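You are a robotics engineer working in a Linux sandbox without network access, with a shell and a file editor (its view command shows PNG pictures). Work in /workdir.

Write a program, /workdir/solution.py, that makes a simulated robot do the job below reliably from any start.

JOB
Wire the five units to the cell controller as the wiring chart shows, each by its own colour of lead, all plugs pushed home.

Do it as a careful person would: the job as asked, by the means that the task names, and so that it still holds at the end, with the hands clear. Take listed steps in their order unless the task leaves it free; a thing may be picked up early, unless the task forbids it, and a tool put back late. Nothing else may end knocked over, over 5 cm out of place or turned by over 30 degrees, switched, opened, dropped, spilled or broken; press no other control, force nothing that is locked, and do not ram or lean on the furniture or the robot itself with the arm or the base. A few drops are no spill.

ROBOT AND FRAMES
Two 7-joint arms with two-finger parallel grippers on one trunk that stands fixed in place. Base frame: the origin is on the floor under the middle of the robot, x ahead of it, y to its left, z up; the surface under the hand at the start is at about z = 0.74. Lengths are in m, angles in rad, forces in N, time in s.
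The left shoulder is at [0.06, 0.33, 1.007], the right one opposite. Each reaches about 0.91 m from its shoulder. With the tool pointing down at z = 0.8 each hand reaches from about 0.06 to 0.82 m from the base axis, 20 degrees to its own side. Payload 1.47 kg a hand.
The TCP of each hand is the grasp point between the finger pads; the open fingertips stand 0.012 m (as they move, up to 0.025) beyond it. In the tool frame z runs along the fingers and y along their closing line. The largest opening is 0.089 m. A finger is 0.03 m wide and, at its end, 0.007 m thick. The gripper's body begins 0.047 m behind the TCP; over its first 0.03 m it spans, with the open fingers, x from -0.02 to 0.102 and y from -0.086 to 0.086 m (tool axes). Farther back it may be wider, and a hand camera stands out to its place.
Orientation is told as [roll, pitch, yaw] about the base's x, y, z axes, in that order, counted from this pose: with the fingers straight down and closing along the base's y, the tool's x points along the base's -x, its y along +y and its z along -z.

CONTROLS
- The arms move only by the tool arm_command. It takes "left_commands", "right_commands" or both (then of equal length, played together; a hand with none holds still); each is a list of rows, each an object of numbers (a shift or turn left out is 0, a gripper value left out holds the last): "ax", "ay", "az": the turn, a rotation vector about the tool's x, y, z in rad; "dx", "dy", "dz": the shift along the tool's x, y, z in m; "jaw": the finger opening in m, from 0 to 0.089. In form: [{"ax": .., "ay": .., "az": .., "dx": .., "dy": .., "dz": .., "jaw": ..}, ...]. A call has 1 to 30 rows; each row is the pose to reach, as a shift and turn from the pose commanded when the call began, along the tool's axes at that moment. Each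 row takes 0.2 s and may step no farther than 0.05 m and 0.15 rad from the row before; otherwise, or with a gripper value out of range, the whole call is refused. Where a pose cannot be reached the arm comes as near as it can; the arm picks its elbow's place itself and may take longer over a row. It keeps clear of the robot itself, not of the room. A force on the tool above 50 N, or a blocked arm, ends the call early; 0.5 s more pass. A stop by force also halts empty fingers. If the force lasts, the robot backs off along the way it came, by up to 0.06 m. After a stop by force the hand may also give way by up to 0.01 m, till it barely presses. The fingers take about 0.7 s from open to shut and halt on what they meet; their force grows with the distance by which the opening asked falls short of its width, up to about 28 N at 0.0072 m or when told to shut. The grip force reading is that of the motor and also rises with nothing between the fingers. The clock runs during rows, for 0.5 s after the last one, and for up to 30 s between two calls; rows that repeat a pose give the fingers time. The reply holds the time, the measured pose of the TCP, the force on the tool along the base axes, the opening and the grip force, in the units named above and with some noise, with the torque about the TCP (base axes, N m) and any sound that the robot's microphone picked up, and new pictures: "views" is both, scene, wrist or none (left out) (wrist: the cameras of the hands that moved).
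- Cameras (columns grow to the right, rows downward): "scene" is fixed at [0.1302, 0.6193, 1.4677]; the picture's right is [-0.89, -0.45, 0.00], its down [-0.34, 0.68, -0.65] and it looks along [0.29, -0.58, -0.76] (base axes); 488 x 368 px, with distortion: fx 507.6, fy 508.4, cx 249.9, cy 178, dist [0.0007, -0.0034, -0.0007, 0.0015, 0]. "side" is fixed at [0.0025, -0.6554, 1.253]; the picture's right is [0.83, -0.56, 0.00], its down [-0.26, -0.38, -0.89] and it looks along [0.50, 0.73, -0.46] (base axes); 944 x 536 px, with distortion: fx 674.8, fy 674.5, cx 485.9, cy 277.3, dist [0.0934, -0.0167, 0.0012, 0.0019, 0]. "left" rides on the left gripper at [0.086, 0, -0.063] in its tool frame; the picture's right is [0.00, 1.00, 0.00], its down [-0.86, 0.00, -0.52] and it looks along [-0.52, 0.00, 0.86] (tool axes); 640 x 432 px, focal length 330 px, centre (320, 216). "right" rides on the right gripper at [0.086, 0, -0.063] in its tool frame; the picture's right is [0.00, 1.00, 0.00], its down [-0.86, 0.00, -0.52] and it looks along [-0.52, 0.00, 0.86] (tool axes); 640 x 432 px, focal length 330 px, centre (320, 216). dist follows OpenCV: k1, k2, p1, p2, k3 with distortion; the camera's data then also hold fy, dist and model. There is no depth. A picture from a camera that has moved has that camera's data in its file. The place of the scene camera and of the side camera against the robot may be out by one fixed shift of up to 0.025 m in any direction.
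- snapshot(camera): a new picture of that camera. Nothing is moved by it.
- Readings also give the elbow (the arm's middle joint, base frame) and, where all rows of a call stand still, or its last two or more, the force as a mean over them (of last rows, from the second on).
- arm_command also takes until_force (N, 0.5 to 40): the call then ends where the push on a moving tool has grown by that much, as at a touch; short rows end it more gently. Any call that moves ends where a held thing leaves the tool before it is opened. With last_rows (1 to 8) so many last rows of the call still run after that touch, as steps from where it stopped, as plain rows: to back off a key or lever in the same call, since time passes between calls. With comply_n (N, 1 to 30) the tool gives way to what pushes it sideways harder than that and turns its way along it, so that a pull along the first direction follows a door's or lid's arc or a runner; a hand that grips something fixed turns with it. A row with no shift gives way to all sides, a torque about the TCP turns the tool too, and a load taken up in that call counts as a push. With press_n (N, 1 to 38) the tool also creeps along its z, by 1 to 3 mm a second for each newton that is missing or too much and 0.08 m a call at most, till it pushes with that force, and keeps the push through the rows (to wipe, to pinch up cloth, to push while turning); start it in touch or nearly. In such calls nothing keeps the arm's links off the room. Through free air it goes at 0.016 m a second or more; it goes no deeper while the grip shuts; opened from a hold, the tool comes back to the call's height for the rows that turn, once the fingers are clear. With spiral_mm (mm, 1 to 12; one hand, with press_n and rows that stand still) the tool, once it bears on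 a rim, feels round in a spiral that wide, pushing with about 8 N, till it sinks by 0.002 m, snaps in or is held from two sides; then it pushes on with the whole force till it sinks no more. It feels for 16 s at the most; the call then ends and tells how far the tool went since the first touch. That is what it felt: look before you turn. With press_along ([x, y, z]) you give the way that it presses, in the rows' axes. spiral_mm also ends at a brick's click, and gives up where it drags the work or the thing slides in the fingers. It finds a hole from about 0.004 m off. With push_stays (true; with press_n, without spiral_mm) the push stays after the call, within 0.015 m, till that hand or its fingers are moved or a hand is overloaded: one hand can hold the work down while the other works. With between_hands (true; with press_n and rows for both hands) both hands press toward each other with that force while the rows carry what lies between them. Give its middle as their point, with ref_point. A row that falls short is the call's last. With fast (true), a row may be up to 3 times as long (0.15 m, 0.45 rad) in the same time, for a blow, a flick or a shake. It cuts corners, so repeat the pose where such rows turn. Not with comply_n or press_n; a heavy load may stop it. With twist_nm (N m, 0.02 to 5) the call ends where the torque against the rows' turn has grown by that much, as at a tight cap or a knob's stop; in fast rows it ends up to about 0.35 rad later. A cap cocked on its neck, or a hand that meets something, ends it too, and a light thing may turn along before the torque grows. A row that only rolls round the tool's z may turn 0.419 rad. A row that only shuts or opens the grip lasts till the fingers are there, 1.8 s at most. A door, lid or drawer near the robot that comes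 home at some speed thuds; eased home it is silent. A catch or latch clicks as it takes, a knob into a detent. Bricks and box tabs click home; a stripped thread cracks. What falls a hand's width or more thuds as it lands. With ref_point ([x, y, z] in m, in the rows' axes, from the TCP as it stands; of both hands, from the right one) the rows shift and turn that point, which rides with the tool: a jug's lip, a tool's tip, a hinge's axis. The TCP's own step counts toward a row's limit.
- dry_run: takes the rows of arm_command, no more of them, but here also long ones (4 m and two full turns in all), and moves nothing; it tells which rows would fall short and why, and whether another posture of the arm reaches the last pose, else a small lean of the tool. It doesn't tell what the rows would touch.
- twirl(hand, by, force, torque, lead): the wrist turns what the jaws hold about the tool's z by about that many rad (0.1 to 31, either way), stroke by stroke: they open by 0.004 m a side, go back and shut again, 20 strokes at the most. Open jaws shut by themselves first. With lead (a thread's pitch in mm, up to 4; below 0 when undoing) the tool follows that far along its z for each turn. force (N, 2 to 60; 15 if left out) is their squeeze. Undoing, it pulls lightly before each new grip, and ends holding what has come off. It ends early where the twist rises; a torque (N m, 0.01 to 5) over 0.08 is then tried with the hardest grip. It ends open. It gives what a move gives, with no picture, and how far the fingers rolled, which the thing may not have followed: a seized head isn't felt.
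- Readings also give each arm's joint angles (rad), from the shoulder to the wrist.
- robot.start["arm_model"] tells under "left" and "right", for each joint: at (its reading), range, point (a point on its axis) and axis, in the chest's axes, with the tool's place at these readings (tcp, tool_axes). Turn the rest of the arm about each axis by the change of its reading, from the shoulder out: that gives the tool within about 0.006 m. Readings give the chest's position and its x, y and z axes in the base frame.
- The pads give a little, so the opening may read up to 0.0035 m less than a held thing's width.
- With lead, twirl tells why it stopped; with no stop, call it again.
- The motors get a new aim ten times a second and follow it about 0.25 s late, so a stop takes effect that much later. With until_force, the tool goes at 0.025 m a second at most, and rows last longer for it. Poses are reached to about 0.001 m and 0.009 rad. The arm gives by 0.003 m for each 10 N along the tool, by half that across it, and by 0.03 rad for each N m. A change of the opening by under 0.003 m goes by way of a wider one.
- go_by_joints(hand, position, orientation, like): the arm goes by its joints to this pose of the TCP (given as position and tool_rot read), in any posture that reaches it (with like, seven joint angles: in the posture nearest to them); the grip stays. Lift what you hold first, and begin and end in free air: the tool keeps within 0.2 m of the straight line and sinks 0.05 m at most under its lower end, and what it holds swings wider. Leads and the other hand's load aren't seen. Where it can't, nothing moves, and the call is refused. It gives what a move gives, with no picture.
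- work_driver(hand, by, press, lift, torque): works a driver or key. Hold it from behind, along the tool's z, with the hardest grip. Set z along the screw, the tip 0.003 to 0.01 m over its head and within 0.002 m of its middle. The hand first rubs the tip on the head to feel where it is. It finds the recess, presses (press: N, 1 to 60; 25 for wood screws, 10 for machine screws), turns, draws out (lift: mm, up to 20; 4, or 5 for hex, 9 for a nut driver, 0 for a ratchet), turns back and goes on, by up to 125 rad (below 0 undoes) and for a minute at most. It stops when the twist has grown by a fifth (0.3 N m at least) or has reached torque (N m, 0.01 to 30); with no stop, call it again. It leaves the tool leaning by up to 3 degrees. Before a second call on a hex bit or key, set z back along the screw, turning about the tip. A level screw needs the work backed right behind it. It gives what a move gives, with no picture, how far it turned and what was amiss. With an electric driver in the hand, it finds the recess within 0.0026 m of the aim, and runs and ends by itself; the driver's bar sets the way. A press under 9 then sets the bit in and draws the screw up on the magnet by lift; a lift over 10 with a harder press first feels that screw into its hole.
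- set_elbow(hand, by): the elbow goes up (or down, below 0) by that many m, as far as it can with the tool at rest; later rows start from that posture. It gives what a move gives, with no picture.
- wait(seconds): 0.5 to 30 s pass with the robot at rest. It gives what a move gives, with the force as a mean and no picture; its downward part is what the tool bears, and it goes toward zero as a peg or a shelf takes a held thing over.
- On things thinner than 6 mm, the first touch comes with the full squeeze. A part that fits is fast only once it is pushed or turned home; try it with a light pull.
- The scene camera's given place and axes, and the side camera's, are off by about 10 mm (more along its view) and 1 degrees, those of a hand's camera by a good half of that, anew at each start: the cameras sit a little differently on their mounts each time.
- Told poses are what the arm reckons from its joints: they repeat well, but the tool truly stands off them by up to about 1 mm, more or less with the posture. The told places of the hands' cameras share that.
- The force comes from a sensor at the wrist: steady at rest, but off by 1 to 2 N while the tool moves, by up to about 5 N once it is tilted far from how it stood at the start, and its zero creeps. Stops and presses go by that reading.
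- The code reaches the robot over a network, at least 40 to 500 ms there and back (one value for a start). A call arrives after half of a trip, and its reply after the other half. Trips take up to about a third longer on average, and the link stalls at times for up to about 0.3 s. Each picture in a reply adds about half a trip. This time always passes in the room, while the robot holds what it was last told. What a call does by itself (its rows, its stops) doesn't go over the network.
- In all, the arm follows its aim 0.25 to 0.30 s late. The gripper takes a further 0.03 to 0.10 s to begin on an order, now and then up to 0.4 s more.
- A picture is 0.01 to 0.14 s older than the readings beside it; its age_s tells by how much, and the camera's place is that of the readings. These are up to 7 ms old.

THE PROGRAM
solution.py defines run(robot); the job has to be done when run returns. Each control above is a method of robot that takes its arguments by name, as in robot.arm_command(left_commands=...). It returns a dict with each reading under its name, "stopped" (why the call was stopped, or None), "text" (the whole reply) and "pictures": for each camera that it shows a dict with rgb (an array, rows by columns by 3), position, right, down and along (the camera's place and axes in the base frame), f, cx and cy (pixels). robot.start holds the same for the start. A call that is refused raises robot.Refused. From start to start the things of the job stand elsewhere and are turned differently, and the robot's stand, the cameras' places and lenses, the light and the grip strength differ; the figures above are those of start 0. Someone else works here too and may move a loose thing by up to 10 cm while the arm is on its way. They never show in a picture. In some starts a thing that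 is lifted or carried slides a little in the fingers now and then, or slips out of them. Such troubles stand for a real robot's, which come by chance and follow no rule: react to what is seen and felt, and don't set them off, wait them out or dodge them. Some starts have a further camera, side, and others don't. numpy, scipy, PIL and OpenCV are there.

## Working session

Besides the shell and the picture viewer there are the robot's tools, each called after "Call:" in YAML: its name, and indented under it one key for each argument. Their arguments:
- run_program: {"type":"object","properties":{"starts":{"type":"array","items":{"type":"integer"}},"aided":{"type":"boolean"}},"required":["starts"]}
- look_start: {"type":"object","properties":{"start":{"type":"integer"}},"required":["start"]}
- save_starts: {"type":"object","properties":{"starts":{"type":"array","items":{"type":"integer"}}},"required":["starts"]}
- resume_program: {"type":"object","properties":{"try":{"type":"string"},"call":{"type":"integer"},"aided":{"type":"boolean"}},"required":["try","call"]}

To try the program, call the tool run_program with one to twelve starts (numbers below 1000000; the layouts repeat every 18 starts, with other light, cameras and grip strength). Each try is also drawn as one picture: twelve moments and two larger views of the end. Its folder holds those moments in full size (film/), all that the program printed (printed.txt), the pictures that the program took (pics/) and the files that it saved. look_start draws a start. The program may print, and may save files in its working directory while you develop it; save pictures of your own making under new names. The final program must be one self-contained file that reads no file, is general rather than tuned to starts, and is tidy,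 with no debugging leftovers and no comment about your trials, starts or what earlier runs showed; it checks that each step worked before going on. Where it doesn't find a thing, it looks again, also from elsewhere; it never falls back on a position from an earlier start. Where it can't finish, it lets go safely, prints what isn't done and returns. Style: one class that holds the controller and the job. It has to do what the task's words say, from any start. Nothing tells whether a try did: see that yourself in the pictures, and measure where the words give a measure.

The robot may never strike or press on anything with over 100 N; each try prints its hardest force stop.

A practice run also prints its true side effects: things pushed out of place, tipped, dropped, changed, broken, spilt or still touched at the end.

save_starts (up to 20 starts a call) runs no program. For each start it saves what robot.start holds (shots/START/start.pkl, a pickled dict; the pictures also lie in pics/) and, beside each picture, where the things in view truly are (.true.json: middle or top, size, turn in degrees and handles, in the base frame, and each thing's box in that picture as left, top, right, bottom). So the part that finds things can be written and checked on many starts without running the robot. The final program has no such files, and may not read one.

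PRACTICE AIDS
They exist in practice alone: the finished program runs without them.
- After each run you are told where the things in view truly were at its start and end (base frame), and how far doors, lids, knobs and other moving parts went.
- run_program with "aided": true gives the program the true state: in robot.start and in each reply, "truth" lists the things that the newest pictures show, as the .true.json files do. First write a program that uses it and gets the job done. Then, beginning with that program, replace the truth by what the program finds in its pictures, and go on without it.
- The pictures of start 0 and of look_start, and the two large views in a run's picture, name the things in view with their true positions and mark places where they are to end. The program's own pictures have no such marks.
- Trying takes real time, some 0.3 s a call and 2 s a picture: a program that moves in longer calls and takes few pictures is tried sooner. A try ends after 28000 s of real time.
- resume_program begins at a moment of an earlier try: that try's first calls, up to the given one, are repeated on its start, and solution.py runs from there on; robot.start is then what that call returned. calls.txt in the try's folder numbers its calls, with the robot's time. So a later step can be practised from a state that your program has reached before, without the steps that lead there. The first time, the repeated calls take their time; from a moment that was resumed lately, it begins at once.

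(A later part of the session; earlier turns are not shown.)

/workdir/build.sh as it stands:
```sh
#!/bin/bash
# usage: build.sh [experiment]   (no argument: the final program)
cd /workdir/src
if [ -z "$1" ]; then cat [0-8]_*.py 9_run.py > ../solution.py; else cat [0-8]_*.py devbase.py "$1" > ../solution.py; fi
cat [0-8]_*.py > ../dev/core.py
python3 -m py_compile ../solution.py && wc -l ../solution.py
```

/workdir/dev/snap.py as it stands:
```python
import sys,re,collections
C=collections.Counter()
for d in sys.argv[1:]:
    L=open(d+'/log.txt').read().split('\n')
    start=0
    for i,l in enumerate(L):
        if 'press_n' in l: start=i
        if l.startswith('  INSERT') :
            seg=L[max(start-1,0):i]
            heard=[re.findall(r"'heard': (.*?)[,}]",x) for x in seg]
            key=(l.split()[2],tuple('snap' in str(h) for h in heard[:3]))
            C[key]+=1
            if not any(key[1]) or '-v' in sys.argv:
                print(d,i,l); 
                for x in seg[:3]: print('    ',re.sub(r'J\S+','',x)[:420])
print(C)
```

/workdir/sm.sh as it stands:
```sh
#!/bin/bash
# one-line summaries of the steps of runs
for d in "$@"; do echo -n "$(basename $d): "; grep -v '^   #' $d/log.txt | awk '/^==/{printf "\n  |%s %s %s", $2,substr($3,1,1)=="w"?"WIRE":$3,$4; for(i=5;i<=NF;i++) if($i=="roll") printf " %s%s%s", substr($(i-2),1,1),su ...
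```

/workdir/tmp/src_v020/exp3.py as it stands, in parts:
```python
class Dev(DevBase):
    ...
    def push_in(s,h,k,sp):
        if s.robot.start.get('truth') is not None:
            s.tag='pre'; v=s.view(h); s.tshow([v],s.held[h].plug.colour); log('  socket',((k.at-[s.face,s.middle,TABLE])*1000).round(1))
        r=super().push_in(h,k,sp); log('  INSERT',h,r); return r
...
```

View /workdir/tmp/a.png

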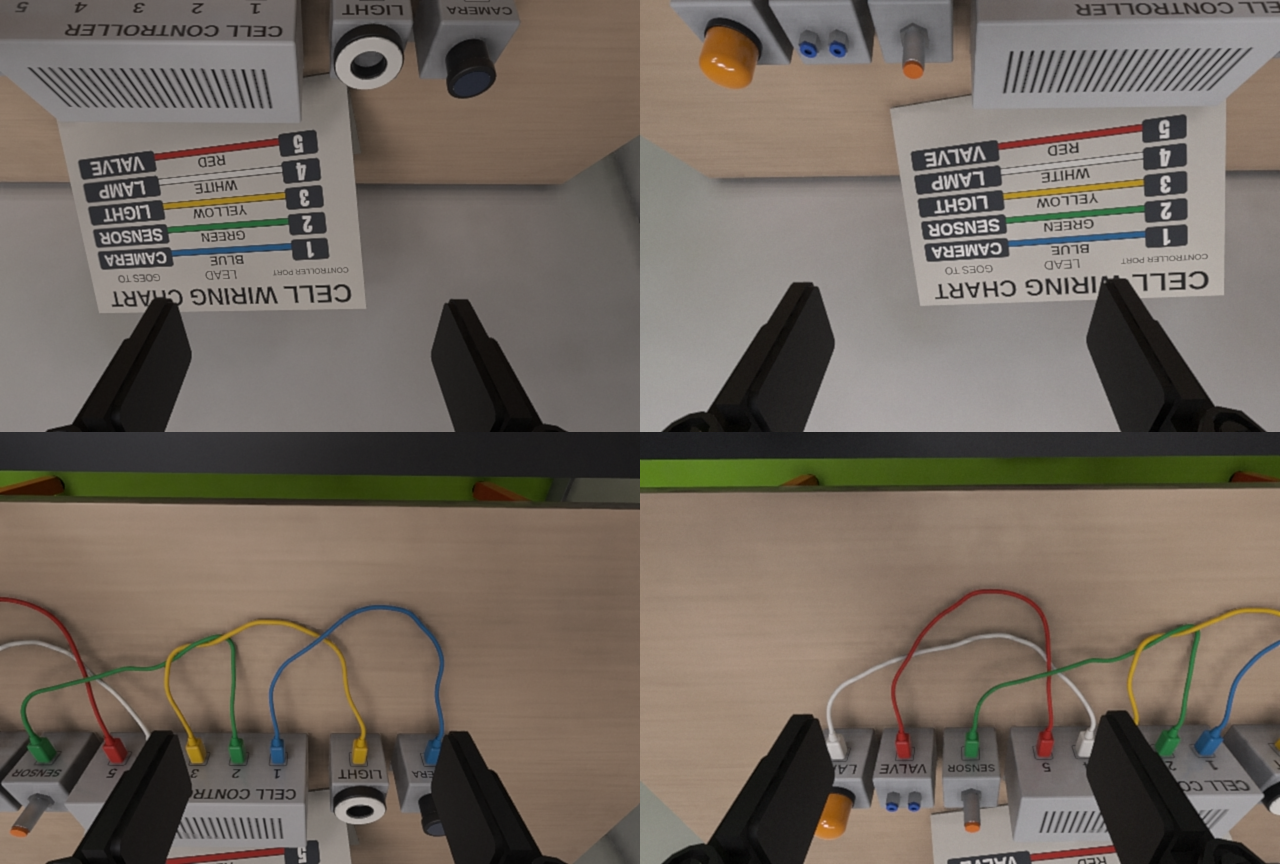

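Call:
run_program:
  starts: [3006,3007,3013,3019,3021,3023,52018,52020,52022,52027,52030,52032]

```text
start 3006: the program ran to its end; ended at 607 s after 356 calls; force stops 0; side effects: none; picture: runs/021_start3006/film.png
truly, at the start (base frame, m): blue lead middle [0.223, 0.045, 0.743]; blue plug middle [0.217, 0.261, 0.747], turned 1.0 degrees; blue plug middle [0.228, -0.171, 0.747], turned -179.0 degrees; yellow lead middle [0.285, -0.031, 0.743]; yellow plug middle [0.286, 0.184, 0.747], turned 0.0 degrees; yellow plug middle [0.284, -0.245, 0.747], turned -180.0 degrees; green lead middle [0.326, 0.099, 0.743]; green plug middle [0.343, 0.313, 0.747], turned -6.0 degrees; green plug middle [0.335, -0.115, 0.747], turned -170.0 degrees; red lead middle [0.367, -0.017, 0.743]; red plug middle [0.356, 0.197, 0.747], turned 3.0 degrees; red plug middle [0.377, -0.232, 0.747], turned -177.0 degrees; white lead middle [0.399, 0.079, 0.743]; white plug middle [0.379, 0.293, 0.747], turned 5.0 degrees; white plug middle [0.419, -0.134, 0.747], turned -175.0 degrees; wiring chart middle [0.715, -0.02, 0.873], turned -91.0 degrees
truly, at the end (base frame, m): blue lead middle [0.333, 0.233, 0.762]; blue plug middle [0.441, 0.32, 0.78], turned -90.0 degrees; blue plug middle [0.441, 0.142, 0.781], turned -90.0 degrees; yellow lead middle [0.334, 0.145, 0.762]; yellow plug middle [0.439, 0.235, 0.781], turned -90.0 degrees; yellow plug middle [0.439, 0.05, 0.781], turned -90.0 degrees; green lead middle [0.339, -0.011, 0.765]; green plug middle [0.439, 0.096, 0.781], turned -90.0 degrees; green plug middle [0.44, -0.125, 0.781], turned -90.0 degrees; red lead middle [0.332, -0.111, 0.76]; red plug middle [0.44, -0.042, 0.78], turned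 -90.0 degrees; red plug middle [0.44, -0.2, 0.78], turned -90.0 degrees; white lead middle [0.351, -0.136, 0.766]; white plug middle [0.439, 0.004, 0.781], turned -90.0 degrees; white plug middle [0.44, -0.275, 0.78], turned -90.0 degrees
All leads are wired as the chart shows.

start 3007: the program ran to its end; ended at 622 s after 335 calls; force stops 0; side effects: none; picture: runs/021_start3007/film.png
truly, at the start (base frame, m): blue lead middle [0.238, 0.017, 0.743]; blue plug middle [0.242, 0.234, 0.747], turned -1.0 degrees; blue plug middle [0.234, -0.199, 0.747], turned 179.0 degrees; yellow lead middle [0.263, -0.052, 0.743]; yellow plug middle [0.271, 0.163, 0.747], turned -2.0 degrees; yellow plug middle [0.254, -0.266, 0.747], turned 178.0 degrees; green lead middle [0.34, 0.125, 0.743]; green plug middle [0.361, 0.339, 0.747], turned -6.0 degrees; green plug middle [0.318, -0.088, 0.747], turned 174.0 degrees; red lead middle [0.361, -0.041, 0.743]; red plug middle [0.365, 0.173, 0.747], turned -1.0 degrees; red plug middle [0.358, -0.256, 0.747], turned 179.0 degrees; white lead middle [0.423, -0.064, 0.743]; white plug middle [0.404, 0.15, 0.747], turned 5.0 degrees; white plug middle [0.441, -0.278, 0.747], turned -175.0 degrees; wiring chart middle [0.707, -0.018, 0.873], turned -82.0 degrees
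truly, at the end (base frame, m): blue lead middle [0.333, 0.183, 0.762]; blue plug middle [0.441, 0.27, 0.781], turned -90.0 degrees; blue plug middle [0.441, 0.092, 0.781], turned -90.0 degrees; yellow lead middle [0.334, 0.095, 0.762]; yellow plug middle [0.439, 0.185, 0.78], turned -90.0 degrees; yellow plug middle [0.439, 0.0, 0.781], turned -90.0 degrees; green lead middle [0.338, -0.063, 0.765]; green plug middle [0.439, 0.046, 0.781], turned -90.0 degrees; green plug middle [0.44, -0.175, 0.781], turned -90.0 degrees; red lead middle [0.336, -0.172, 0.76]; red plug middle [0.439, -0.092, 0.781], turned -90.0 degrees; red plug middle [0.44, -0.25, 0.78], turned -90.0 degrees; white lead middle [0.351, -0.185, 0.763]; white plug middle [0.44, -0.046, 0.78], turned -89.0 degrees; white plug middle [0.439, -0.324, 0.78], turned -91.0 degrees
All leads are wired as the chart shows.

start 3013: the program ran to its end; ended at 570 s after 336 calls; force stops 0; side effects: none; picture: runs/021_start3013/film.png
truly, at the start (base frame, m): blue lead middle [0.209, -0.017, 0.743]; blue plug middle [0.209, 0.2, 0.747], turned 0.0 degrees; blue plug middle [0.208, -0.233, 0.747], turned 180.0 degrees; yellow lead middle [0.252, -0.038, 0.743]; yellow plug middle [0.263, 0.177, 0.747], turned -3.0 degrees; yellow plug middle [0.241, -0.252, 0.747], turned 177.0 degrees; green lead middle [0.312, 0.063, 0.743]; green plug middle [0.319, 0.277, 0.747], turned -2.0 degrees; green plug middle [0.305, -0.152, 0.747], turned 178.0 degrees; red lead middle [0.34, -0.134, 0.743]; red plug middle [0.356, 0.08, 0.747], turned -4.0 degrees; red plug middle [0.325, -0.348, 0.747], turned 176.0 degrees; white lead middle [0.4, 0.059, 0.743]; white plug middle [0.389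, 0.273, 0.747], turned 3.0 degrees; white plug middle [0.411, -0.156, 0.747], turned -177.0 degrees; wiring chart middle [0.737, -0.065, 0.873], turned -96.0 degrees
truly, at the end (base frame, m): blue lead middle [0.333, 0.133, 0.762]; blue plug middle [0.441, 0.22, 0.781], turned -90.0 degrees; blue plug middle [0.441, 0.042, 0.78], turned -90.0 degrees; yellow lead middle [0.334, 0.045, 0.762]; yellow plug middle [0.439, 0.135, 0.781], turned -90.0 degrees; yellow plug middle [0.439, -0.05, 0.781], turned -90.0 degrees; green lead middle [0.338, -0.112, 0.765]; green plug middle [0.439, -0.003, 0.781], turned -91.0 degrees; green plug middle [0.44, -0.225, 0.78], turned -90.0 degrees; red lead middle [0.331, -0.217, 0.762]; red plug middle [0.439, -0.142, 0.781], turned -90.0 degrees; red plug middle [0.44, -0.3, 0.781], turned -90.0 degrees; white lead middle [0.352, -0.236, 0.764]; white plug middle [0.439, -0.096, 0.781], turned -90.0 degrees; white plug middle [0.44, -0.375, 0.781], turned -90.0 degrees
All leads are wired as the chart shows.

start 3019: the program ran to its end; ended at 662 s after 387 calls; force stops 0; side effects: none; picture: runs/021_start3019/film.png
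truly, at the start (base frame, m): blue lead middle [0.224, 0.092, 0.743]; blue plug middle [0.221, 0.308, 0.747], turned 1.0 degrees; blue plug middle [0.226, -0.125, 0.747], turned -179.0 degrees; yellow lead middle [0.269, 0.017, 0.743]; yellow plug middle [0.26, 0.231, 0.747], turned 3.0 degrees; yellow plug middle [0.279, -0.198, 0.747], turned -177.0 degrees; green lead middle [0.33, 0.139, 0.743]; green plug middle [0.332, 0.354, 0.747], turned 0.0 degrees; green plug middle [0.328, -0.075, 0.747], turned 180.0 degrees; red lead middle [0.425, -0.016, 0.743]; red plug middle [0.43, 0.199, 0.747], turned -2.0 degrees; red plug middle [0.411, -0.23, 0.747], turned 177.0 degrees; white lead middle [0.407, 0.131, 0.743]; white plug middle [0.403, 0.346, 0.747], turned 2.0 degrees; white plug middle [0.412, -0.083, 0.747], turned -176.0 degrees; wiring chart middle [0.721, 0.182, 0.873], turned -82.0 degrees
truly, at the end (base frame, m): blue lead middle [0.333, 0.283, 0.762]; blue plug middle [0.441, 0.37, 0.781], turned -90.0 degrees; blue plug middle [0.441, 0.192, 0.78], turned -90.0 degrees; yellow lead middle [0.334, 0.195, 0.762]; yellow plug middle [0.44, 0.285, 0.78], turned -90.0 degrees; yellow plug middle [0.439, 0.1, 0.781], turned -90.0 degrees; green lead middle [0.338, 0.037, 0.765]; green plug middle [0.439, 0.146, 0.781], turned -90.0 degrees; green plug middle [0.439, -0.075, 0.781], turned -90.0 degrees; red lead middle [0.332, -0.072, 0.761]; red plug middle [0.439, 0.008, 0.78], turned -90.0 degrees; red plug middle [0.44, -0.15, 0.78], turned -89.0 degrees; white lead middle [0.351, -0.085, 0.768]; white plug middle [0.439, 0.054, 0.781], turned -90.0 degrees; white plug middle [0.439, -0.225, 0.781], turned -90.0 degrees
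All leads are wired as the chart shows.

start 3021: the program ran to its end; ended at 626 s after 391 calls; force stops 0; side effects: none; picture: runs/021_start3021/film.png
truly, at the start (base frame, m): blue lead middle [0.236, 0.075, 0.743]; blue plug middle [0.24, 0.291, 0.747], turned -1.0 degrees; blue plug middle [0.231, -0.142, 0.747], turned 179.0 degrees; yellow lead middle [0.29, 0.036, 0.743]; yellow plug middle [0.297, 0.251, 0.747], turned -1.0 degrees; yellow plug middle [0.286, -0.179, 0.747], turned 178.0 degrees; green lead middle [0.325, 0.203, 0.743]; green plug middle [0.332, 0.417, 0.747], turned -3.0 degrees; green plug middle [0.342, -0.011, 0.747], turned -170.0 degrees; red lead middle [0.425, 0.181, 0.743]; red plug middle [0.435, 0.396, 0.747], turned -3.0 degrees; red plug middle [0.414, -0.033, 0.747], turned 177.0 degrees; white lead middle [0.374, 0.016, 0.743]; white plug middle [0.407, 0.228, 0.747], turned -9.0 degrees; white plug middle [0.341, -0.196, 0.747], turned 171.0 degrees; wiring chart middle [0.756, 0.103, 0.873], turned -94.0 degrees
truly, at the end (base frame, m): blue lead middle [0.333, 0.284, 0.763]; blue plug middle [0.441, 0.37, 0.781], turned -90.0 degrees; blue plug middle [0.441, 0.192, 0.781], turned -91.0 degrees; yellow lead middle [0.334, 0.196, 0.762]; yellow plug middle [0.439, 0.285, 0.781], turned -91.0 degrees; yellow plug middle [0.439, 0.1, 0.781], turned -90.0 degrees; green lead middle [0.339, 0.037, 0.764]; green plug middle [0.439, 0.146, 0.781], turned -90.0 degrees; green plug middle [0.439, -0.075, 0.781], turned -90.0 degrees; red lead middle [0.336, -0.072, 0.76]; red plug middle [0.439, 0.008, 0.781], turned -91.0 degrees; red plug middle [0.44, -0.15, 0.781], turned -90.0 degrees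; white lead middle [0.351, -0.086, 0.763]; white plug middle [0.44, 0.054, 0.78], turned -89.0 degrees; white plug middle [0.439, -0.224, 0.78], turned -92.0 degrees
All leads are wired as the chart shows.

start 3023: the program ran to its end; ended at 826 s after 477 calls; force stops 0; side effects: none; picture: runs/021_start3023/film.png
truly, at the start (base frame, m): blue lead middle [0.281, 0.184, 0.743]; blue plug middle [0.302, 0.399, 0.747], turned -5.0 degrees; blue plug middle [0.263, -0.032, 0.747], turned 176.0 degrees; yellow lead middle [0.295, 0.047, 0.743]; yellow plug middle [0.312, 0.261, 0.747], turned -3.0 degrees; yellow plug middle [0.275, -0.167, 0.747], turned 175.0 degrees; green lead middle [0.475, 0.132, 0.743]; green plug middle [0.458, 0.346, 0.747], turned 1.0 degrees; green plug middle [0.491, -0.082, 0.747], turned -176.0 degrees; red lead middle [0.387, 0.122, 0.743]; red plug middle [0.376, 0.336, 0.747], turned 3.0 degrees; red plug middle [0.398, -0.093, 0.747], turned -178.0 degrees; white lead middle [0.418, 0.045, 0.744]; white plug middle [0.488, 0.247, 0.748], turned -22.0 degrees; white plug middle [0.373, -0.165, 0.747], turned 171.0 degrees; wiring chart middle [0.784, -0.047, 0.873], turned -91.0 degrees
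truly, at the end (base frame, m): blue lead middle [0.383, 0.233, 0.763]; blue plug middle [0.491, 0.32, 0.781], turned -90.0 degrees; blue plug middle [0.491, 0.142, 0.781], turned -90.0 degrees; yellow lead middle [0.384, 0.145, 0.762]; yellow plug middle [0.489, 0.235, 0.781], turned -90.0 degrees; yellow plug middle [0.489, 0.05, 0.781], turned -90.0 degrees; green lead middle [0.389, -0.012, 0.76]; green plug middle [0.49, 0.096, 0.78], turned -90.0 degrees; green plug middle [0.49, -0.125, 0.78], turned -90.0 degrees; red lead middle [0.384, -0.138, 0.761]; red plug middle [0.489, -0.042, 0.78], turned -90.0 degrees; red plug middle [0.49, -0.2, 0.78], turned -90.0 degrees; white lead middle [0.401, -0.136, 0.767]; white plug middle [0.489, 0.004, 0.781], turned -90.0 degrees; white plug middle [0.489, -0.275, 0.781], turned -91.0 degrees
All leads are wired as the chart shows.

start 52018: the program ran to its end; ended at 919 s after 471 calls; force stops 0; side effects: none; picture: runs/021_start52018/film.png
truly, at the start (base frame, m): blue lead middle [0.217, 0.026, 0.743]; blue plug middle [0.216, 0.243, 0.747], turned 0.0 degrees; blue plug middle [0.218, -0.19, 0.747], turned -180.0 degrees; yellow lead middle [0.28, -0.088, 0.745]; yellow plug middle [0.238, 0.121, 0.747], turned 15.0 degrees; yellow plug middle [0.271, -0.297, 0.747], turned 163.0 degrees; green lead middle [0.283, 0.02, 0.743]; green plug middle [0.307, 0.233, 0.747], turned -6.0 degrees; green plug middle [0.251, -0.191, 0.747], turned 173.0 degrees; red lead middle [0.364, -0.133, 0.743]; red plug middle [0.367, 0.082, 0.747], turned -1.0 degrees; red plug middle [0.361, -0.348, 0.747], turned 179.0 degrees; white lead middle [0.4, -0.063, 0.743]; white plug middle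 [0.386, 0.151, 0.747], turned 4.0 degrees; white plug middle [0.414, -0.277, 0.747], turned -176.0 degrees; wiring chart middle [0.714, -0.01, 0.873], turned -77.0 degrees
truly, at the end (base frame, m): blue lead middle [0.332, 0.183, 0.765]; blue plug middle [0.441, 0.27, 0.781], turned -90.0 degrees; blue plug middle [0.441, 0.092, 0.781], turned -90.0 degrees; yellow lead middle [0.338, 0.081, 0.764]; yellow plug middle [0.439, 0.185, 0.781], turned -90.0 degrees; yellow plug middle [0.439, 0.0, 0.781], turned -90.0 degrees; green lead middle [0.352, -0.042, 0.766]; green plug middle [0.439, 0.046, 0.78], turned -89.0 degrees; green plug middle [0.439, -0.174, 0.78], turned -92.0 degrees; red lead middle [0.331, -0.17, 0.759]; red plug middle [0.439, -0.092, 0.78], turned -90.0 degrees; red plug middle [0.44, -0.25, 0.78], turned -90.0 degrees; white lead middle [0.35, -0.186, 0.768]; white plug middle [0.439, -0.046, 0.78], turned -89.0 degrees; white plug middle [0.44, -0.325, 0.78], turned -91.0 degrees
All leads are wired as the chart shows.

start 52020: the program ran to its end; ended at 776 s after 451 calls; force stops 0; side effects: none; picture: runs/021_start52020/film.png
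truly, at the start (base frame, m): blue lead middle [0.223, 0.045, 0.743]; blue plug middle [0.217, 0.261, 0.747], turned 1.0 degrees; blue plug middle [0.228, -0.171, 0.747], turned -179.0 degrees; yellow lead middle [0.285, -0.031, 0.743]; yellow plug middle [0.286, 0.184, 0.747], turned 0.0 degrees; yellow plug middle [0.284, -0.245, 0.747], turned -180.0 degrees; green lead middle [0.326, 0.099, 0.743]; green plug middle [0.343, 0.313, 0.747], turned -6.0 degrees; green plug middle [0.335, -0.115, 0.747], turned -170.0 degrees; red lead middle [0.367, -0.017, 0.743]; red plug middle [0.356, 0.197, 0.747], turned 3.0 degrees; red plug middle [0.377, -0.232, 0.747], turned -177.0 degrees; white lead middle [0.399, 0.079, 0.743]; white plug middle [0.379, 0.293, 0.747], turned 5.0 degrees; white plug middle [0.419, -0.134, 0.747], turned -175.0 degrees; wiring chart middle [0.715, -0.02, 0.873], turned -91.0 degrees
truly, at the end (base frame, m): blue lead middle [0.333, 0.233, 0.762]; blue plug middle [0.441, 0.32, 0.78], turned -90.0 degrees; blue plug middle [0.441, 0.142, 0.78], turned -89.0 degrees; yellow lead middle [0.334, 0.145, 0.761]; yellow plug middle [0.439, 0.235, 0.781], turned -90.0 degrees; yellow plug middle [0.44, 0.05, 0.78], turned -90.0 degrees; green lead middle [0.339, -0.012, 0.764]; green plug middle [0.439, 0.096, 0.781], turned -90.0 degrees; green plug middle [0.44, -0.125, 0.78], turned -90.0 degrees; red lead middle [0.331, -0.119, 0.76]; red plug middle [0.44, -0.042, 0.78], turned -90.0 degrees; red plug middle [0.44, -0.2, 0.78], turned -90.0 degrees; white lead middle [0.351, -0.136, 0.766]; white plug middle [0.439, 0.004, 0.781], turned -90.0 degrees; white plug middle [0.44, -0.275, 0.781], turned -90.0 degrees
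Not done: a yellow plug may not be home.

start 52022: the program ran to its end; ended at 628 s after 332 calls; force stops 0; side effects: none; picture: runs/021_start52022/film.png
truly, at the start (base frame, m): blue lead middle [0.332, -0.019, 0.743]; blue plug middle [0.325, 0.198, 0.747], turned 2.0 degrees; blue plug middle [0.339, -0.235, 0.747], turned -178.0 degrees; yellow lead middle [0.392, -0.04, 0.745]; yellow plug middle [0.432, 0.169, 0.748], turned -20.0 degrees; yellow plug middle [0.384, -0.254, 0.747], turned -180.0 degrees; green lead middle [0.391, 0.088, 0.743]; green plug middle [0.364, 0.301, 0.747], turned 8.0 degrees; green plug middle [0.415, -0.125, 0.747], turned -173.0 degrees; red lead middle [0.472, -0.107, 0.743]; red plug middle [0.445, 0.106, 0.747], turned 7.0 degrees; red plug middle [0.498, -0.32, 0.747], turned -173.0 degrees; white lead middle [0.485, 0.07, 0.743]; white plug middle [0.448, 0.282, 0.747], turned 10.0 degrees; white plug middle [0.522, -0.142, 0.747], turned -170.0 degrees
truly, at the end (base frame, m): blue lead middle [0.433, 0.183, 0.763]; blue plug middle [0.541, 0.27, 0.781], turned -90.0 degrees; blue plug middle [0.541, 0.092, 0.781], turned -90.0 degrees; yellow lead middle [0.434, 0.096, 0.761]; yellow plug middle [0.539, 0.185, 0.781], turned -90.0 degrees; yellow plug middle [0.539, 0.0, 0.78], turned -90.0 degrees; green lead middle [0.437, -0.063, 0.768]; green plug middle [0.539, 0.046, 0.781], turned -90.0 degrees; green plug middle [0.54, -0.175, 0.781], turned -90.0 degrees; red lead middle [0.431, -0.167, 0.762]; red plug middle [0.539, -0.092, 0.781], turned -90.0 degrees; red plug middle [0.54, -0.25, 0.78], turned -90.0 degrees; white lead middle [0.45, -0.186, 0.769]; white plug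 middle [0.539, -0.046, 0.781], turned -90.0 degrees; white plug middle [0.54, -0.325, 0.781], turned -90.0 degrees
All leads are wired as the chart shows.

start 52027: the program ran to its end; ended at 633 s after 364 calls; force stops 0; side effects: none; picture: runs/021_start52027/film.png
truly, at the start (base frame, m): blue lead middle [0.209, -0.017, 0.743]; blue plug middle [0.209, 0.2, 0.747], turned 0.0 degrees; blue plug middle [0.208, -0.233, 0.747], turned 180.0 degrees; yellow lead middle [0.252, -0.038, 0.743]; yellow plug middle [0.263, 0.177, 0.747], turned -3.0 degrees; yellow plug middle [0.241, -0.252, 0.747], turned 177.0 degrees; green lead middle [0.312, 0.063, 0.743]; green plug middle [0.319, 0.277, 0.747], turned -2.0 degrees; green plug middle [0.305, -0.152, 0.747], turned 178.0 degrees; red lead middle [0.34, -0.134, 0.743]; red plug middle [0.356, 0.08, 0.747], turned -4.0 degrees; red plug middle [0.325, -0.348, 0.747], turned 176.0 degrees; white lead middle [0.4, 0.059, 0.743]; white plug middle [0.389, 0.273, 0.747], turned 3.0 degrees; white plug middle [0.411, -0.156, 0.747], turned -177.0 degrees
truly, at the end (base frame, m): blue lead middle [0.333, 0.133, 0.762]; blue plug middle [0.441, 0.22, 0.78], turned -90.0 degrees; blue plug middle [0.441, 0.042, 0.781], turned -90.0 degrees; yellow lead middle [0.334, 0.045, 0.762]; yellow plug middle [0.439, 0.135, 0.78], turned -89.0 degrees; yellow plug middle [0.44, -0.05, 0.78], turned -90.0 degrees; green lead middle [0.338, -0.113, 0.765]; green plug middle [0.439, -0.004, 0.781], turned -91.0 degrees; green plug middle [0.44, -0.225, 0.781], turned -90.0 degrees; red lead middle [0.331, -0.217, 0.761]; red plug middle [0.439, -0.142, 0.781], turned -90.0 degrees; red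 plug middle [0.44, -0.3, 0.781], turned -90.0 degrees; white lead middle [0.352, -0.236, 0.763]; white plug middle [0.44, -0.096, 0.781], turned -90.0 degrees; white plug middle [0.44, -0.375, 0.781], turned -90.0 degrees
All leads are wired as the chart shows.

start 52030: the program ran to its end; ended at 782 s after 416 calls; force stops 0; side effects: none; picture: runs/021_start52030/film.png
truly, at the start (base frame, m): blue lead middle [0.372, 0.113, 0.743]; blue plug middle [0.392, 0.329, 0.747], turned -5.0 degrees; blue plug middle [0.352, -0.103, 0.747], turned 175.0 degrees; yellow lead middle [0.41, -0.129, 0.743]; yellow plug middle [0.366, 0.082, 0.747], turned 12.0 degrees; yellow plug middle [0.453, -0.339, 0.747], turned -168.0 degrees; green lead middle [0.506, 0.116, 0.744]; green plug middle [0.495, 0.331, 0.747], turned 3.0 degrees; green plug middle [0.514, -0.098, 0.75], turned -179.0 degrees; red lead middle [0.534, 0.01, 0.743]; red plug middle [0.532, 0.226, 0.747], turned 0.0 degrees; red plug middle [0.535, -0.205, 0.747], turned 179.0 degrees; white lead middle [0.499, -0.07, 0.743]; white plug middle [0.478, 0.144, 0.747], turned 5.0 degrees; white plug middle [0.519, -0.284, 0.747], turned -175.0 degrees
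truly, at the end (base frame, m): blue lead middle [0.433, 0.184, 0.762]; blue plug middle [0.541, 0.27, 0.781], turned -90.0 degrees; blue plug middle [0.541, 0.092, 0.78], turned -90.0 degrees; yellow lead middle [0.434, 0.096, 0.761]; yellow plug middle [0.54, 0.185, 0.78], turned -90.0 degrees; yellow plug middle [0.54, 0.0, 0.78], turned -90.0 degrees; green lead middle [0.44, -0.055, 0.76]; green plug middle [0.54, 0.046, 0.78], turned -90.0 degrees; green plug middle [0.539, -0.174, 0.78], turned -93.0 degrees; red lead middle [0.431, -0.168, 0.762]; red plug middle [0.539, -0.092, 0.781], turned -90.0 degrees; red plug middle [0.539, -0.25, 0.781], turned -90.0 degrees; white lead middle [0.452, -0.186, 0.762]; white plug middle [0.539, -0.046, 0.781], turned -89.0 degrees; white plug middle [0.54, -0.325, 0.781], turned -90.0 degrees
All leads are wired as the chart shows.

start 52032: the program ran to its end; ended at 997 s after 515 calls; force stops 0; side effects: none; picture: runs/021_start52032/film.png
truly, at the start (base frame, m): blue lead middle [0.212, 0.087, 0.743]; blue plug middle [0.214, 0.303, 0.747], turned -1.0 degrees; blue plug middle [0.21, -0.13, 0.747], turned 179.0 degrees; yellow lead middle [0.405, 0.081, 0.743]; yellow plug middle [0.371, 0.293, 0.747], turned 13.0 degrees; yellow plug middle [0.44, -0.13, 0.747], turned -169.0 degrees; green lead middle [0.358, -0.003, 0.747]; green plug middle [0.44, 0.194, 0.747], turned -23.0 degrees; green plug middle [0.312, -0.211, 0.747], turned 177.0 degrees; red lead middle [0.351, -0.102, 0.743]; red plug middle [0.365, 0.11, 0.747], turned -9.0 degrees; red plug middle [0.345, -0.316, 0.747], turned 176.0 degrees; white lead middle [0.391, -0.012, 0.744]; white plug middle [0.409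, 0.2, 0.748], turned -17.0 degrees; white plug middle [0.396, -0.226, 0.747], turned 177.0 degrees; wiring chart middle [0.694, 0.028, 0.873], turned -93.0 degrees
truly, at the end (base frame, m): blue lead middle [0.333, 0.184, 0.762]; blue plug middle [0.441, 0.27, 0.781], turned -90.0 degrees; blue plug middle [0.441, 0.092, 0.781], turned -90.0 degrees; yellow lead middle [0.365, 0.041, 0.764]; yellow plug middle [0.439, 0.184, 0.78], turned -87.0 degrees; yellow plug middle [0.44, -0.001, 0.78], turned -88.0 degrees; green lead middle [0.354, -0.095, 0.764]; green plug middle [0.439, 0.046, 0.78], turned -89.0 degrees; green plug middle [0.439, -0.175, 0.781], turned -90.0 degrees; red lead middle [0.346, -0.161, 0.758]; red plug middle [0.44, -0.092, 0.78], turned -91.0 degrees; red plug middle [0.44, -0.25, 0.781], turned -90.0 degrees; white lead middle [0.354, -0.181, 0.759]; white plug middle [0.439, -0.046, 0.78], turned -89.0 degrees; white plug middle [0.439, -0.325, 0.78], turned -91.0 degrees
All leads are wired as the chart shows.
```

```bash
cd /workdir; head -c 900 runs/021_start52020/calls.txt; echo; grep -n -i -E 'press_n|snap' runs/021_start52020/calls.txt | grep -v snapshot | cut -c1-260; ls runs/021_start52020; cat runs/02[01]_*/calls.txt | grep -o -i -E 'thud|slip[a-z]*|slid[a-z]*|left the tool|leaves|heard[^,]*|refused' | sort | uniq -c
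```

```text
1 1.2 s go_by_joints
2 2.7 s go_by_joints
3 4.5 s arm_command
4 4.6 s snapshot
5 4.7 s snapshot
6 6.4 s arm_command
7 6.5 s snapshot
8 6.6 s snapshot
9 13.0 s arm_command
10 13.1 s snapshot
11 13.2 s snapshot
12 15.6 s arm_command
13 15.7 s snapshot
14 15.8 s snapshot
15 17.5 s arm_command
16 17.6 s snapshot
17 17.7 s snapshot
18 19.2 s arm_command
19 19.3 s snapshot
20 19.4 s snapshot
21 34.5 s arm_command
22 34.6 s snapshot
23 34.7 s snapshot
24 36.8 s arm_command
25 36.9 s snapshot
26 37.0 s snapshot
27 38.9 s arm_command
28 39.0 s snapshot
29 39.1 s snapshot
30 44.6 s go_by_joints
31 46.6 s go_by_joints
32 49.6 s arm_command
33 50.9 s arm_command
34 50.9 s snapshot
35 51.1 s snapshot
36 52.5 s arm_command
37 54.3 s arm_command
38 55.7 s arm_command
39 56.9 s arm_command
40 58.0 s arm_command
41 59.7 s arm_command
42 60.8 s arm_command
43 62.2 s arm_command
44 63.4 s arm_command
45 66
calls.txt
film
film.png
pics
printed.txt
solution.py
```

View /workdir/runs/021_start52020/film.png

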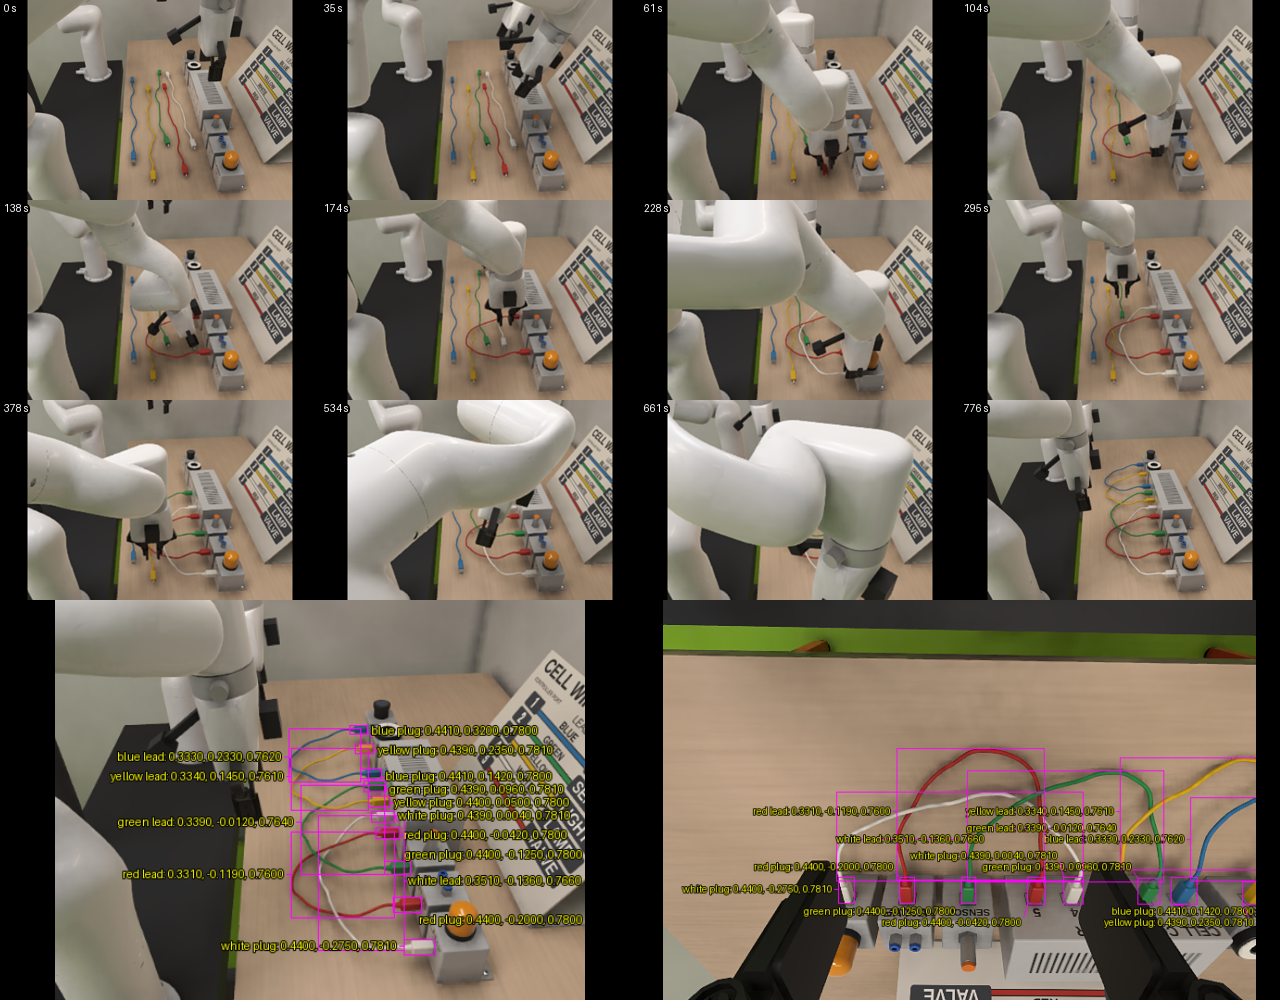

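```bash
cd /workdir; cp solution.py tmp/final_v020.py; sed -i "s/if s.robot.start.get('truth') is not None:/if False:/" src/exp3.py; ./build.sh exp3.py
```

```text
1308 ../solution.py
```

Call:
run_program:
  starts: [52020,52032,52018,3023]
  aided: true

```text
start 52020: the program ran to its end; ended at 618 s after 365 calls; force stops 0; side effects: none; picture: runs/022_start52020/film.png
truly, at the start (base frame, m): blue lead middle [0.223, 0.045, 0.743]; blue plug middle [0.217, 0.261, 0.747], turned 1.0 degrees; blue plug middle [0.228, -0.171, 0.747], turned -179.0 degrees; yellow lead middle [0.285, -0.031, 0.743]; yellow plug middle [0.286, 0.184, 0.747], turned 0.0 degrees; yellow plug middle [0.284, -0.245, 0.747], turned -180.0 degrees; green lead middle [0.326, 0.099, 0.743]; green plug middle [0.343, 0.313, 0.747], turned -6.0 degrees; green plug middle [0.335, -0.115, 0.747], turned -170.0 degrees; red lead middle [0.367, -0.017, 0.743]; red plug middle [0.356, 0.197, 0.747], turned 3.0 degrees; red plug middle [0.377, -0.232, 0.747], turned -177.0 degrees; white lead middle [0.399, 0.079, 0.743]; white plug middle [0.379, 0.293, 0.747], turned 5.0 degrees; white plug middle [0.419, -0.134, 0.747], turned -175.0 degrees; wiring chart middle [0.715, -0.02, 0.873], turned -91.0 degrees
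truly, at the end (base frame, m): blue lead middle [0.333, 0.233, 0.762]; blue plug middle [0.441, 0.32, 0.78], turned -89.0 degrees; blue plug middle [0.441, 0.142, 0.78], turned -90.0 degrees; yellow lead middle [0.334, 0.144, 0.761]; yellow plug middle [0.439, 0.235, 0.781], turned -90.0 degrees; yellow plug middle [0.44, 0.05, 0.78], turned -90.0 degrees; green lead middle [0.339, -0.011, 0.765]; green plug middle [0.44, 0.096, 0.78], turned -90.0 degrees; green plug middle [0.44, -0.125, 0.781], turned -90.0 degrees; red lead middle [0.332, -0.112, 0.76]; red plug middle [0.44, -0.042, 0.78], turned -90.0 degrees; red plug middle [0.44, -0.2, 0.78], turned -90.0 degrees; white lead middle [0.351, -0.136, 0.766]; white plug middle [0.439, 0.004, 0.781], turned -90.0 degrees; white plug middle [0.44, -0.275, 0.781], turned -90.0 degrees
All leads are wired as the chart shows.

start 52032: the program ran to its end; ended at 1013 s after 521 calls; force stops 0; side effects: none; picture: runs/022_start52032/film.png
truly, at the start (base frame, m): blue lead middle [0.212, 0.087, 0.743]; blue plug middle [0.214, 0.303, 0.747], turned -1.0 degrees; blue plug middle [0.21, -0.13, 0.747], turned 179.0 degrees; yellow lead middle [0.405, 0.081, 0.743]; yellow plug middle [0.371, 0.293, 0.747], turned 13.0 degrees; yellow plug middle [0.44, -0.13, 0.747], turned -169.0 degrees; green lead middle [0.358, -0.003, 0.747]; green plug middle [0.44, 0.194, 0.747], turned -23.0 degrees; green plug middle [0.312, -0.211, 0.747], turned 177.0 degrees; red lead middle [0.351, -0.102, 0.743]; red plug middle [0.365, 0.11, 0.747], turned -9.0 degrees; red plug middle [0.345, -0.316, 0.747], turned 176.0 degrees; white lead middle [0.391, -0.012, 0.744]; white plug middle [0.409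, 0.2, 0.748], turned -17.0 degrees; white plug middle [0.396, -0.226, 0.747], turned 177.0 degrees; wiring chart middle [0.694, 0.028, 0.873], turned -93.0 degrees
truly, at the end (base frame, m): blue lead middle [0.333, 0.184, 0.761]; blue plug middle [0.441, 0.27, 0.781], turned -90.0 degrees; blue plug middle [0.441, 0.092, 0.78], turned -90.0 degrees; yellow lead middle [0.364, 0.044, 0.764]; yellow plug middle [0.44, 0.185, 0.78], turned -88.0 degrees; yellow plug middle [0.44, 0.0, 0.78], turned -89.0 degrees; green lead middle [0.354, -0.095, 0.764]; green plug middle [0.439, 0.046, 0.78], turned -89.0 degrees; green plug middle [0.44, -0.175, 0.78], turned -89.0 degrees; red lead middle [0.346, -0.16, 0.758]; red plug middle [0.439, -0.091, 0.781], turned -91.0 degrees; red plug middle [0.44, -0.25, 0.78], turned -90.0 degrees; white lead middle [0.355, -0.182, 0.759]; white plug middle [0.439, -0.046, 0.78], turned -89.0 degrees; white plug middle [0.44, -0.325, 0.78], turned -91.0 degrees
All leads are wired as the chart shows.

start 52018: the program ran to its end; ended at 899 s after 469 calls; force stops 0; side effects: none; picture: runs/022_start52018/film.png
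truly, at the start (base frame, m): blue lead middle [0.217, 0.026, 0.743]; blue plug middle [0.216, 0.243, 0.747], turned 0.0 degrees; blue plug middle [0.218, -0.19, 0.747], turned -180.0 degrees; yellow lead middle [0.28, -0.088, 0.745]; yellow plug middle [0.238, 0.121, 0.747], turned 15.0 degrees; yellow plug middle [0.271, -0.297, 0.747], turned 163.0 degrees; green lead middle [0.283, 0.02, 0.743]; green plug middle [0.307, 0.233, 0.747], turned -6.0 degrees; green plug middle [0.251, -0.191, 0.747], turned 173.0 degrees; red lead middle [0.364, -0.133, 0.743]; red plug middle [0.367, 0.082, 0.747], turned -1.0 degrees; red plug middle [0.361, -0.348, 0.747], turned 179.0 degrees; white lead middle [0.4, -0.063, 0.743]; white plug middle [0.386, 0.151, 0.747], turned 4.0 degrees; white plug middle [0.414, -0.277, 0.747], turned -176.0 degrees; wiring chart middle [0.714, -0.01, 0.873], turned -77.0 degrees
truly, at the end (base frame, m): blue lead middle [0.333, 0.183, 0.762]; blue plug middle [0.441, 0.27, 0.78], turned -90.0 degrees; blue plug middle [0.441, 0.092, 0.781], turned -90.0 degrees; yellow lead middle [0.334, 0.096, 0.762]; yellow plug middle [0.439, 0.185, 0.781], turned -90.0 degrees; yellow plug middle [0.439, 0.0, 0.781], turned -90.0 degrees; green lead middle [0.338, -0.061, 0.762]; green plug middle [0.439, 0.046, 0.78], turned -89.0 degrees; green plug middle [0.439, -0.174, 0.78], turned -92.0 degrees; red lead middle [0.331, -0.168, 0.761]; red plug middle [0.44, -0.092, 0.78], turned -90.0 degrees; red plug middle [0.439, -0.25, 0.78], turned -90.0 degrees; white lead middle [0.351, -0.185, 0.763]; white plug middle [0.44, -0.046, 0.78], turned -90.0 degrees; white plug middle [0.44, -0.325, 0.78], turned -91.0 degrees
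All leads are wired as the chart shows.

start 3023: the program ran to its end; ended at 629 s after 373 calls; force stops 0; side effects: none; picture: runs/022_start3023/film.png
truly, at the start (base frame, m): blue lead middle [0.281, 0.184, 0.743]; blue plug middle [0.302, 0.399, 0.747], turned -5.0 degrees; blue plug middle [0.263, -0.032, 0.747], turned 176.0 degrees; yellow lead middle [0.295, 0.047, 0.743]; yellow plug middle [0.312, 0.261, 0.747], turned -3.0 degrees; yellow plug middle [0.275, -0.167, 0.747], turned 175.0 degrees; green lead middle [0.475, 0.132, 0.743]; green plug middle [0.458, 0.346, 0.747], turned 1.0 degrees; green plug middle [0.491, -0.082, 0.747], turned -176.0 degrees; red lead middle [0.387, 0.122, 0.743]; red plug middle [0.376, 0.336, 0.747], turned 3.0 degrees; red plug middle [0.398, -0.093, 0.747], turned -178.0 degrees; white lead middle [0.418, 0.045, 0.744]; white plug middle [0.488, 0.247, 0.748], turned -22.0 degrees; white plug middle [0.373, -0.165, 0.747], turned 171.0 degrees; wiring chart middle [0.784, -0.047, 0.873], turned -91.0 degrees
truly, at the end (base frame, m): blue lead middle [0.383, 0.233, 0.762]; blue plug middle [0.491, 0.32, 0.781], turned -90.0 degrees; blue plug middle [0.491, 0.142, 0.78], turned -90.0 degrees; yellow lead middle [0.384, 0.145, 0.762]; yellow plug middle [0.49, 0.235, 0.781], turned -90.0 degrees; yellow plug middle [0.489, 0.05, 0.781], turned -90.0 degrees; green lead middle [0.389, -0.012, 0.76]; green plug middle [0.49, 0.096, 0.781], turned -90.0 degrees; green plug middle [0.489, -0.125, 0.781], turned -90.0 degrees; red lead middle [0.381, -0.119, 0.76]; red plug middle [0.49, -0.042, 0.78], turned -90.0 degrees; red plug middle [0.489, -0.2, 0.78], turned -90.0 degrees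; white lead middle [0.4, -0.136, 0.768]; white plug middle [0.489, 0.004, 0.781], turned -89.0 degrees; white plug middle [0.49, -0.275, 0.78], turned -90.0 degrees
All leads are wired as the chart shows.
```

```bash
cd /workdir; cp tmp/final_v020.py solution.py; ./sm.sh runs/022_*; grep -h SEATS runs/022_start52020/log.txt | tail -4; python3 dev/snap.py runs/022_* | tail -3 | cut -c1-200; grep -h -o -i -E "heard': '[^']*'|stopped in row[^:]*: [a-z ]{25}" runs/022_*/log.txt runs/018_*/log.txt | sed -E 's/row [0-9]+ \([a-z ]*\)//' | sort | uniq -c
for s in 52020; do diff <(cut -d' ' -f4 runs/021_start$s/calls.txt) <(cut -d' ' -f4 runs/022_start$s/calls.txt) | head -5; done; grep -n '^==' runs/022_start52020/log.txt | cut -c1-60; awk '$1>=270 {printf "%s:%s%s ",$1,$2,substr($4,1,1)}' runs/021_start52020/calls.txt
```

```text
022_start3023:   |t41 WIRE red ls0 rs0 ok ok  |t131 shift white le-0 TAKEFAIL-left(0.04)  |t163 shift white le-0 TAKEFAIL-left(0.0396)  |t192 shift white rs0 TAKEFAIL-right(0.0216)  |t226 shift white re0  |t281 WIRE white ls0 rs0 ok ok  |t363 shift green le-0  |t404 WIRE green ls0 rs0 ok ok  |t476 WIRE yellow ls0 rs0 ok ok  |t553 WIRE blue ls0 rs0 ok ok  |t629 end 
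022_start52018:   |t49 shift white re0  |t94 WIRE white ls0 rs0 ok ok  |t183 WIRE red ls0 rs0 ok ok  |t274 shift green ls0  |t319 WIRE green ls0 rs0 ok ok  |t413 shift yellow rs0  |t464 shift yellow rs0  |t510 shift yellow rs0  |t553 shift yellow re-0 BLOCKED  |t618 shift yellow ls0  |t666 WIRE yellow ls0 rs0 ok ok  |t762 shift blue rs0  |t805 WIRE blue ls5 rs0 ok ok  |t897 end 
022_start52020:   |t41 WIRE red ls0 rs0 ok ok  |t127 shift white re0  |t162 WIRE white ls0 rs0 ok ok  |t242 shift green ls0  |t281 WIRE green ls0 rs0 ok ok  |t359 shift yellow ls0  |t412 WIRE yellow ls0 rs0 ok ok  |t499 shift blue rs0  |t535 WIRE blue ls5 rs0 ok ok  |t618 end 
022_start52032:   |t49 shift green rs0  |t104 shift green le-0  |t149 WIRE green ls-5 rs0 ok ok  |t245 shift white re0  |t296 shift white le-0  |t339 WIRE white ls0 rs0 ok ok  |t424 shift yellow ls0  |t477 WIRE yellow ls0 rs13 ok ok  |t578 shift red ls0  |t625 shift red le-0  |t667 shift red ls0  |t711 shift red rs0  |t758 WIRE red ls0 rs0 ok ok  |t863 shift blue rs0  |t914 WIRE blue ls0 rs0 ok ok  |t1012 end 
  SEATS - - - -0.3 - -0.1 -0.1 -0.2 -0.3 -2.0
  SEATS - 1.2 - -0.3 -0.1 -0.2 -0.1 -0.5 -0.3 -1.9
  SEATS - 1.2 - -0.2 0.0 -0.3 -0.0 -0.2 -0.3 -2.2
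  SEATS 0.5 1.9 -0.9 0.2 0.5 0.1 0.3 -0.3 -0.3 -2.0
Counter({('True', (False, True, False)): 40})
    158 heard': 'snap'
    395 stopped in : the force on the tool cha
66a67
> arm_command
92a94
> arm_command
137a140
17:== t41 wire red left side roll 0 lean 0.00 cost 0.00 r(99
65:== t127 shift white right end roll 0 lean -0.35 cost 0.08
91:== t162 wire white left side roll 0 lean 0.00 cost 0.00 w
139:== t242 shift green left side roll 0 lean 0.00 cost 0.00
164:== t281 wire green left side roll 0 lean 0.00 cost 0.00 
211:== t359 shift yellow left side roll 0 lean 0.00 cost 0.0
237:== t412 wire yellow left side roll 0 lean 0.00 cost 0.00
285:== t499 shift blue right side roll 0 lean 0.00 cost 0.00
310:== t535 wire blue left side roll 5 lean 0.00 cost 0.17 b
359:== t618 end
270:477.7a 271:479.5a 272:482.2a 273:485.1a 274:486.1a 275:487.6a 276:491.1a 277:492.2a 278:493.5a 279:494.5a 280:495.5a 281:497.3a 282:497.4s 283:497.5s 284:499.6a 285:499.7s 286:499.8s 287:501.7a 288:501.8s 289:501.9s 290:506.9a 291:509.3g 292:510.5a 293:511.7a 294:511.8s 295:513.0a 296:514.8a 297:515.8a 298:517.2a 299:518.4a 300:520.0a 301:522.3a 302:523.2a 303:524.4a 304:525.6a 305:526.7a 306:527.7a 307:531.3a 308:531.4s 309:531.5s 310:533.7a 311:533.8s 312:533.9s 313:535.8a 314:535.9s 315:536.0s 316:539.6g 317:541.9g 318:545.2a 319:546.5a 320:546.5s 321:546.8s 322:547.9a 323:549.7a 324:550.8a 325:552.2a 326:553.4a 327:554.4a 328:556.2a 329:557.6a 330:558.9a 331:562.1a 332:577.2a 333:580.0a 334:581.1a 335:582.1a 336:583.7a 337:591.0a 338:592.2a 339:593.4a 340:594.5a 341:595.5a 342:597.1a 343:600.2a 344:603.0a 345:604.0a 346:605.6a 347:608.7a 348:609.9a 349:611.1a 350:612.1a 351:613.1a 352:615.0a 353:615.1s 354:615.2s 355:617.5a 356:617.6s 357:617.7s 358:619.5a 359:619.6s 360:619.8s 361:624.1a 362:626.4g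 363:628.4a 364:629.6a 365:631.4a 366:632.4a 367:633.8a 368:635.8a 369:636.9a 370:643.6a 371:644.8a 372:646.0a 373:647.2a 374:648.4a 375:651.4a 376:651.4s 377:651.5s 378:653.8a 379:653.8s 380:654.0s 381:655.8a 382:655.9s 383:656.0s 384:661.4a 385:664.8g 386:666.0a 387:667.0a 388:668.8a 389:670.0a 390:671.5a 391:672.7a 392:673.7a 393:689.0a 394:690.1a 395:691.3a 396:692.3a 397:693.4a 398:697.0a 399:697.0s 400:697.2s 401:699.4a 402:699.5s 403:699.6s 404:701.5a 405:701.5s 406:701.6s 407:707.1a 408:708.4g 409:709.6a 410:710.6a 411:712.4a 412:713.5a 413:714.9a 414:716.1a 415:717.1a 416:730.1a 417:731.3a 418:732.5a 419:733.5a 420:734.6a 421:738.2a 422:738.3s 423:738.4s 424:740.5a 425:740.5s 426:740.7s 427:742.5a 428:742.6s 429:742.7s 430:747.9a 431:749.2g 432:750.5a 433:751.5a 434:753.3a 435:754.7a 436:755.9a 437:756.9a 438:763.6a 439:764.8a 440:766.0a 441:767.0a 442:768.0a 443:771.7a 444:771.8s 445:771.9s 446:773.9a 447:774.0s 448:774.1s 449:776.1a 450:776.2s 451:776.4s 
```

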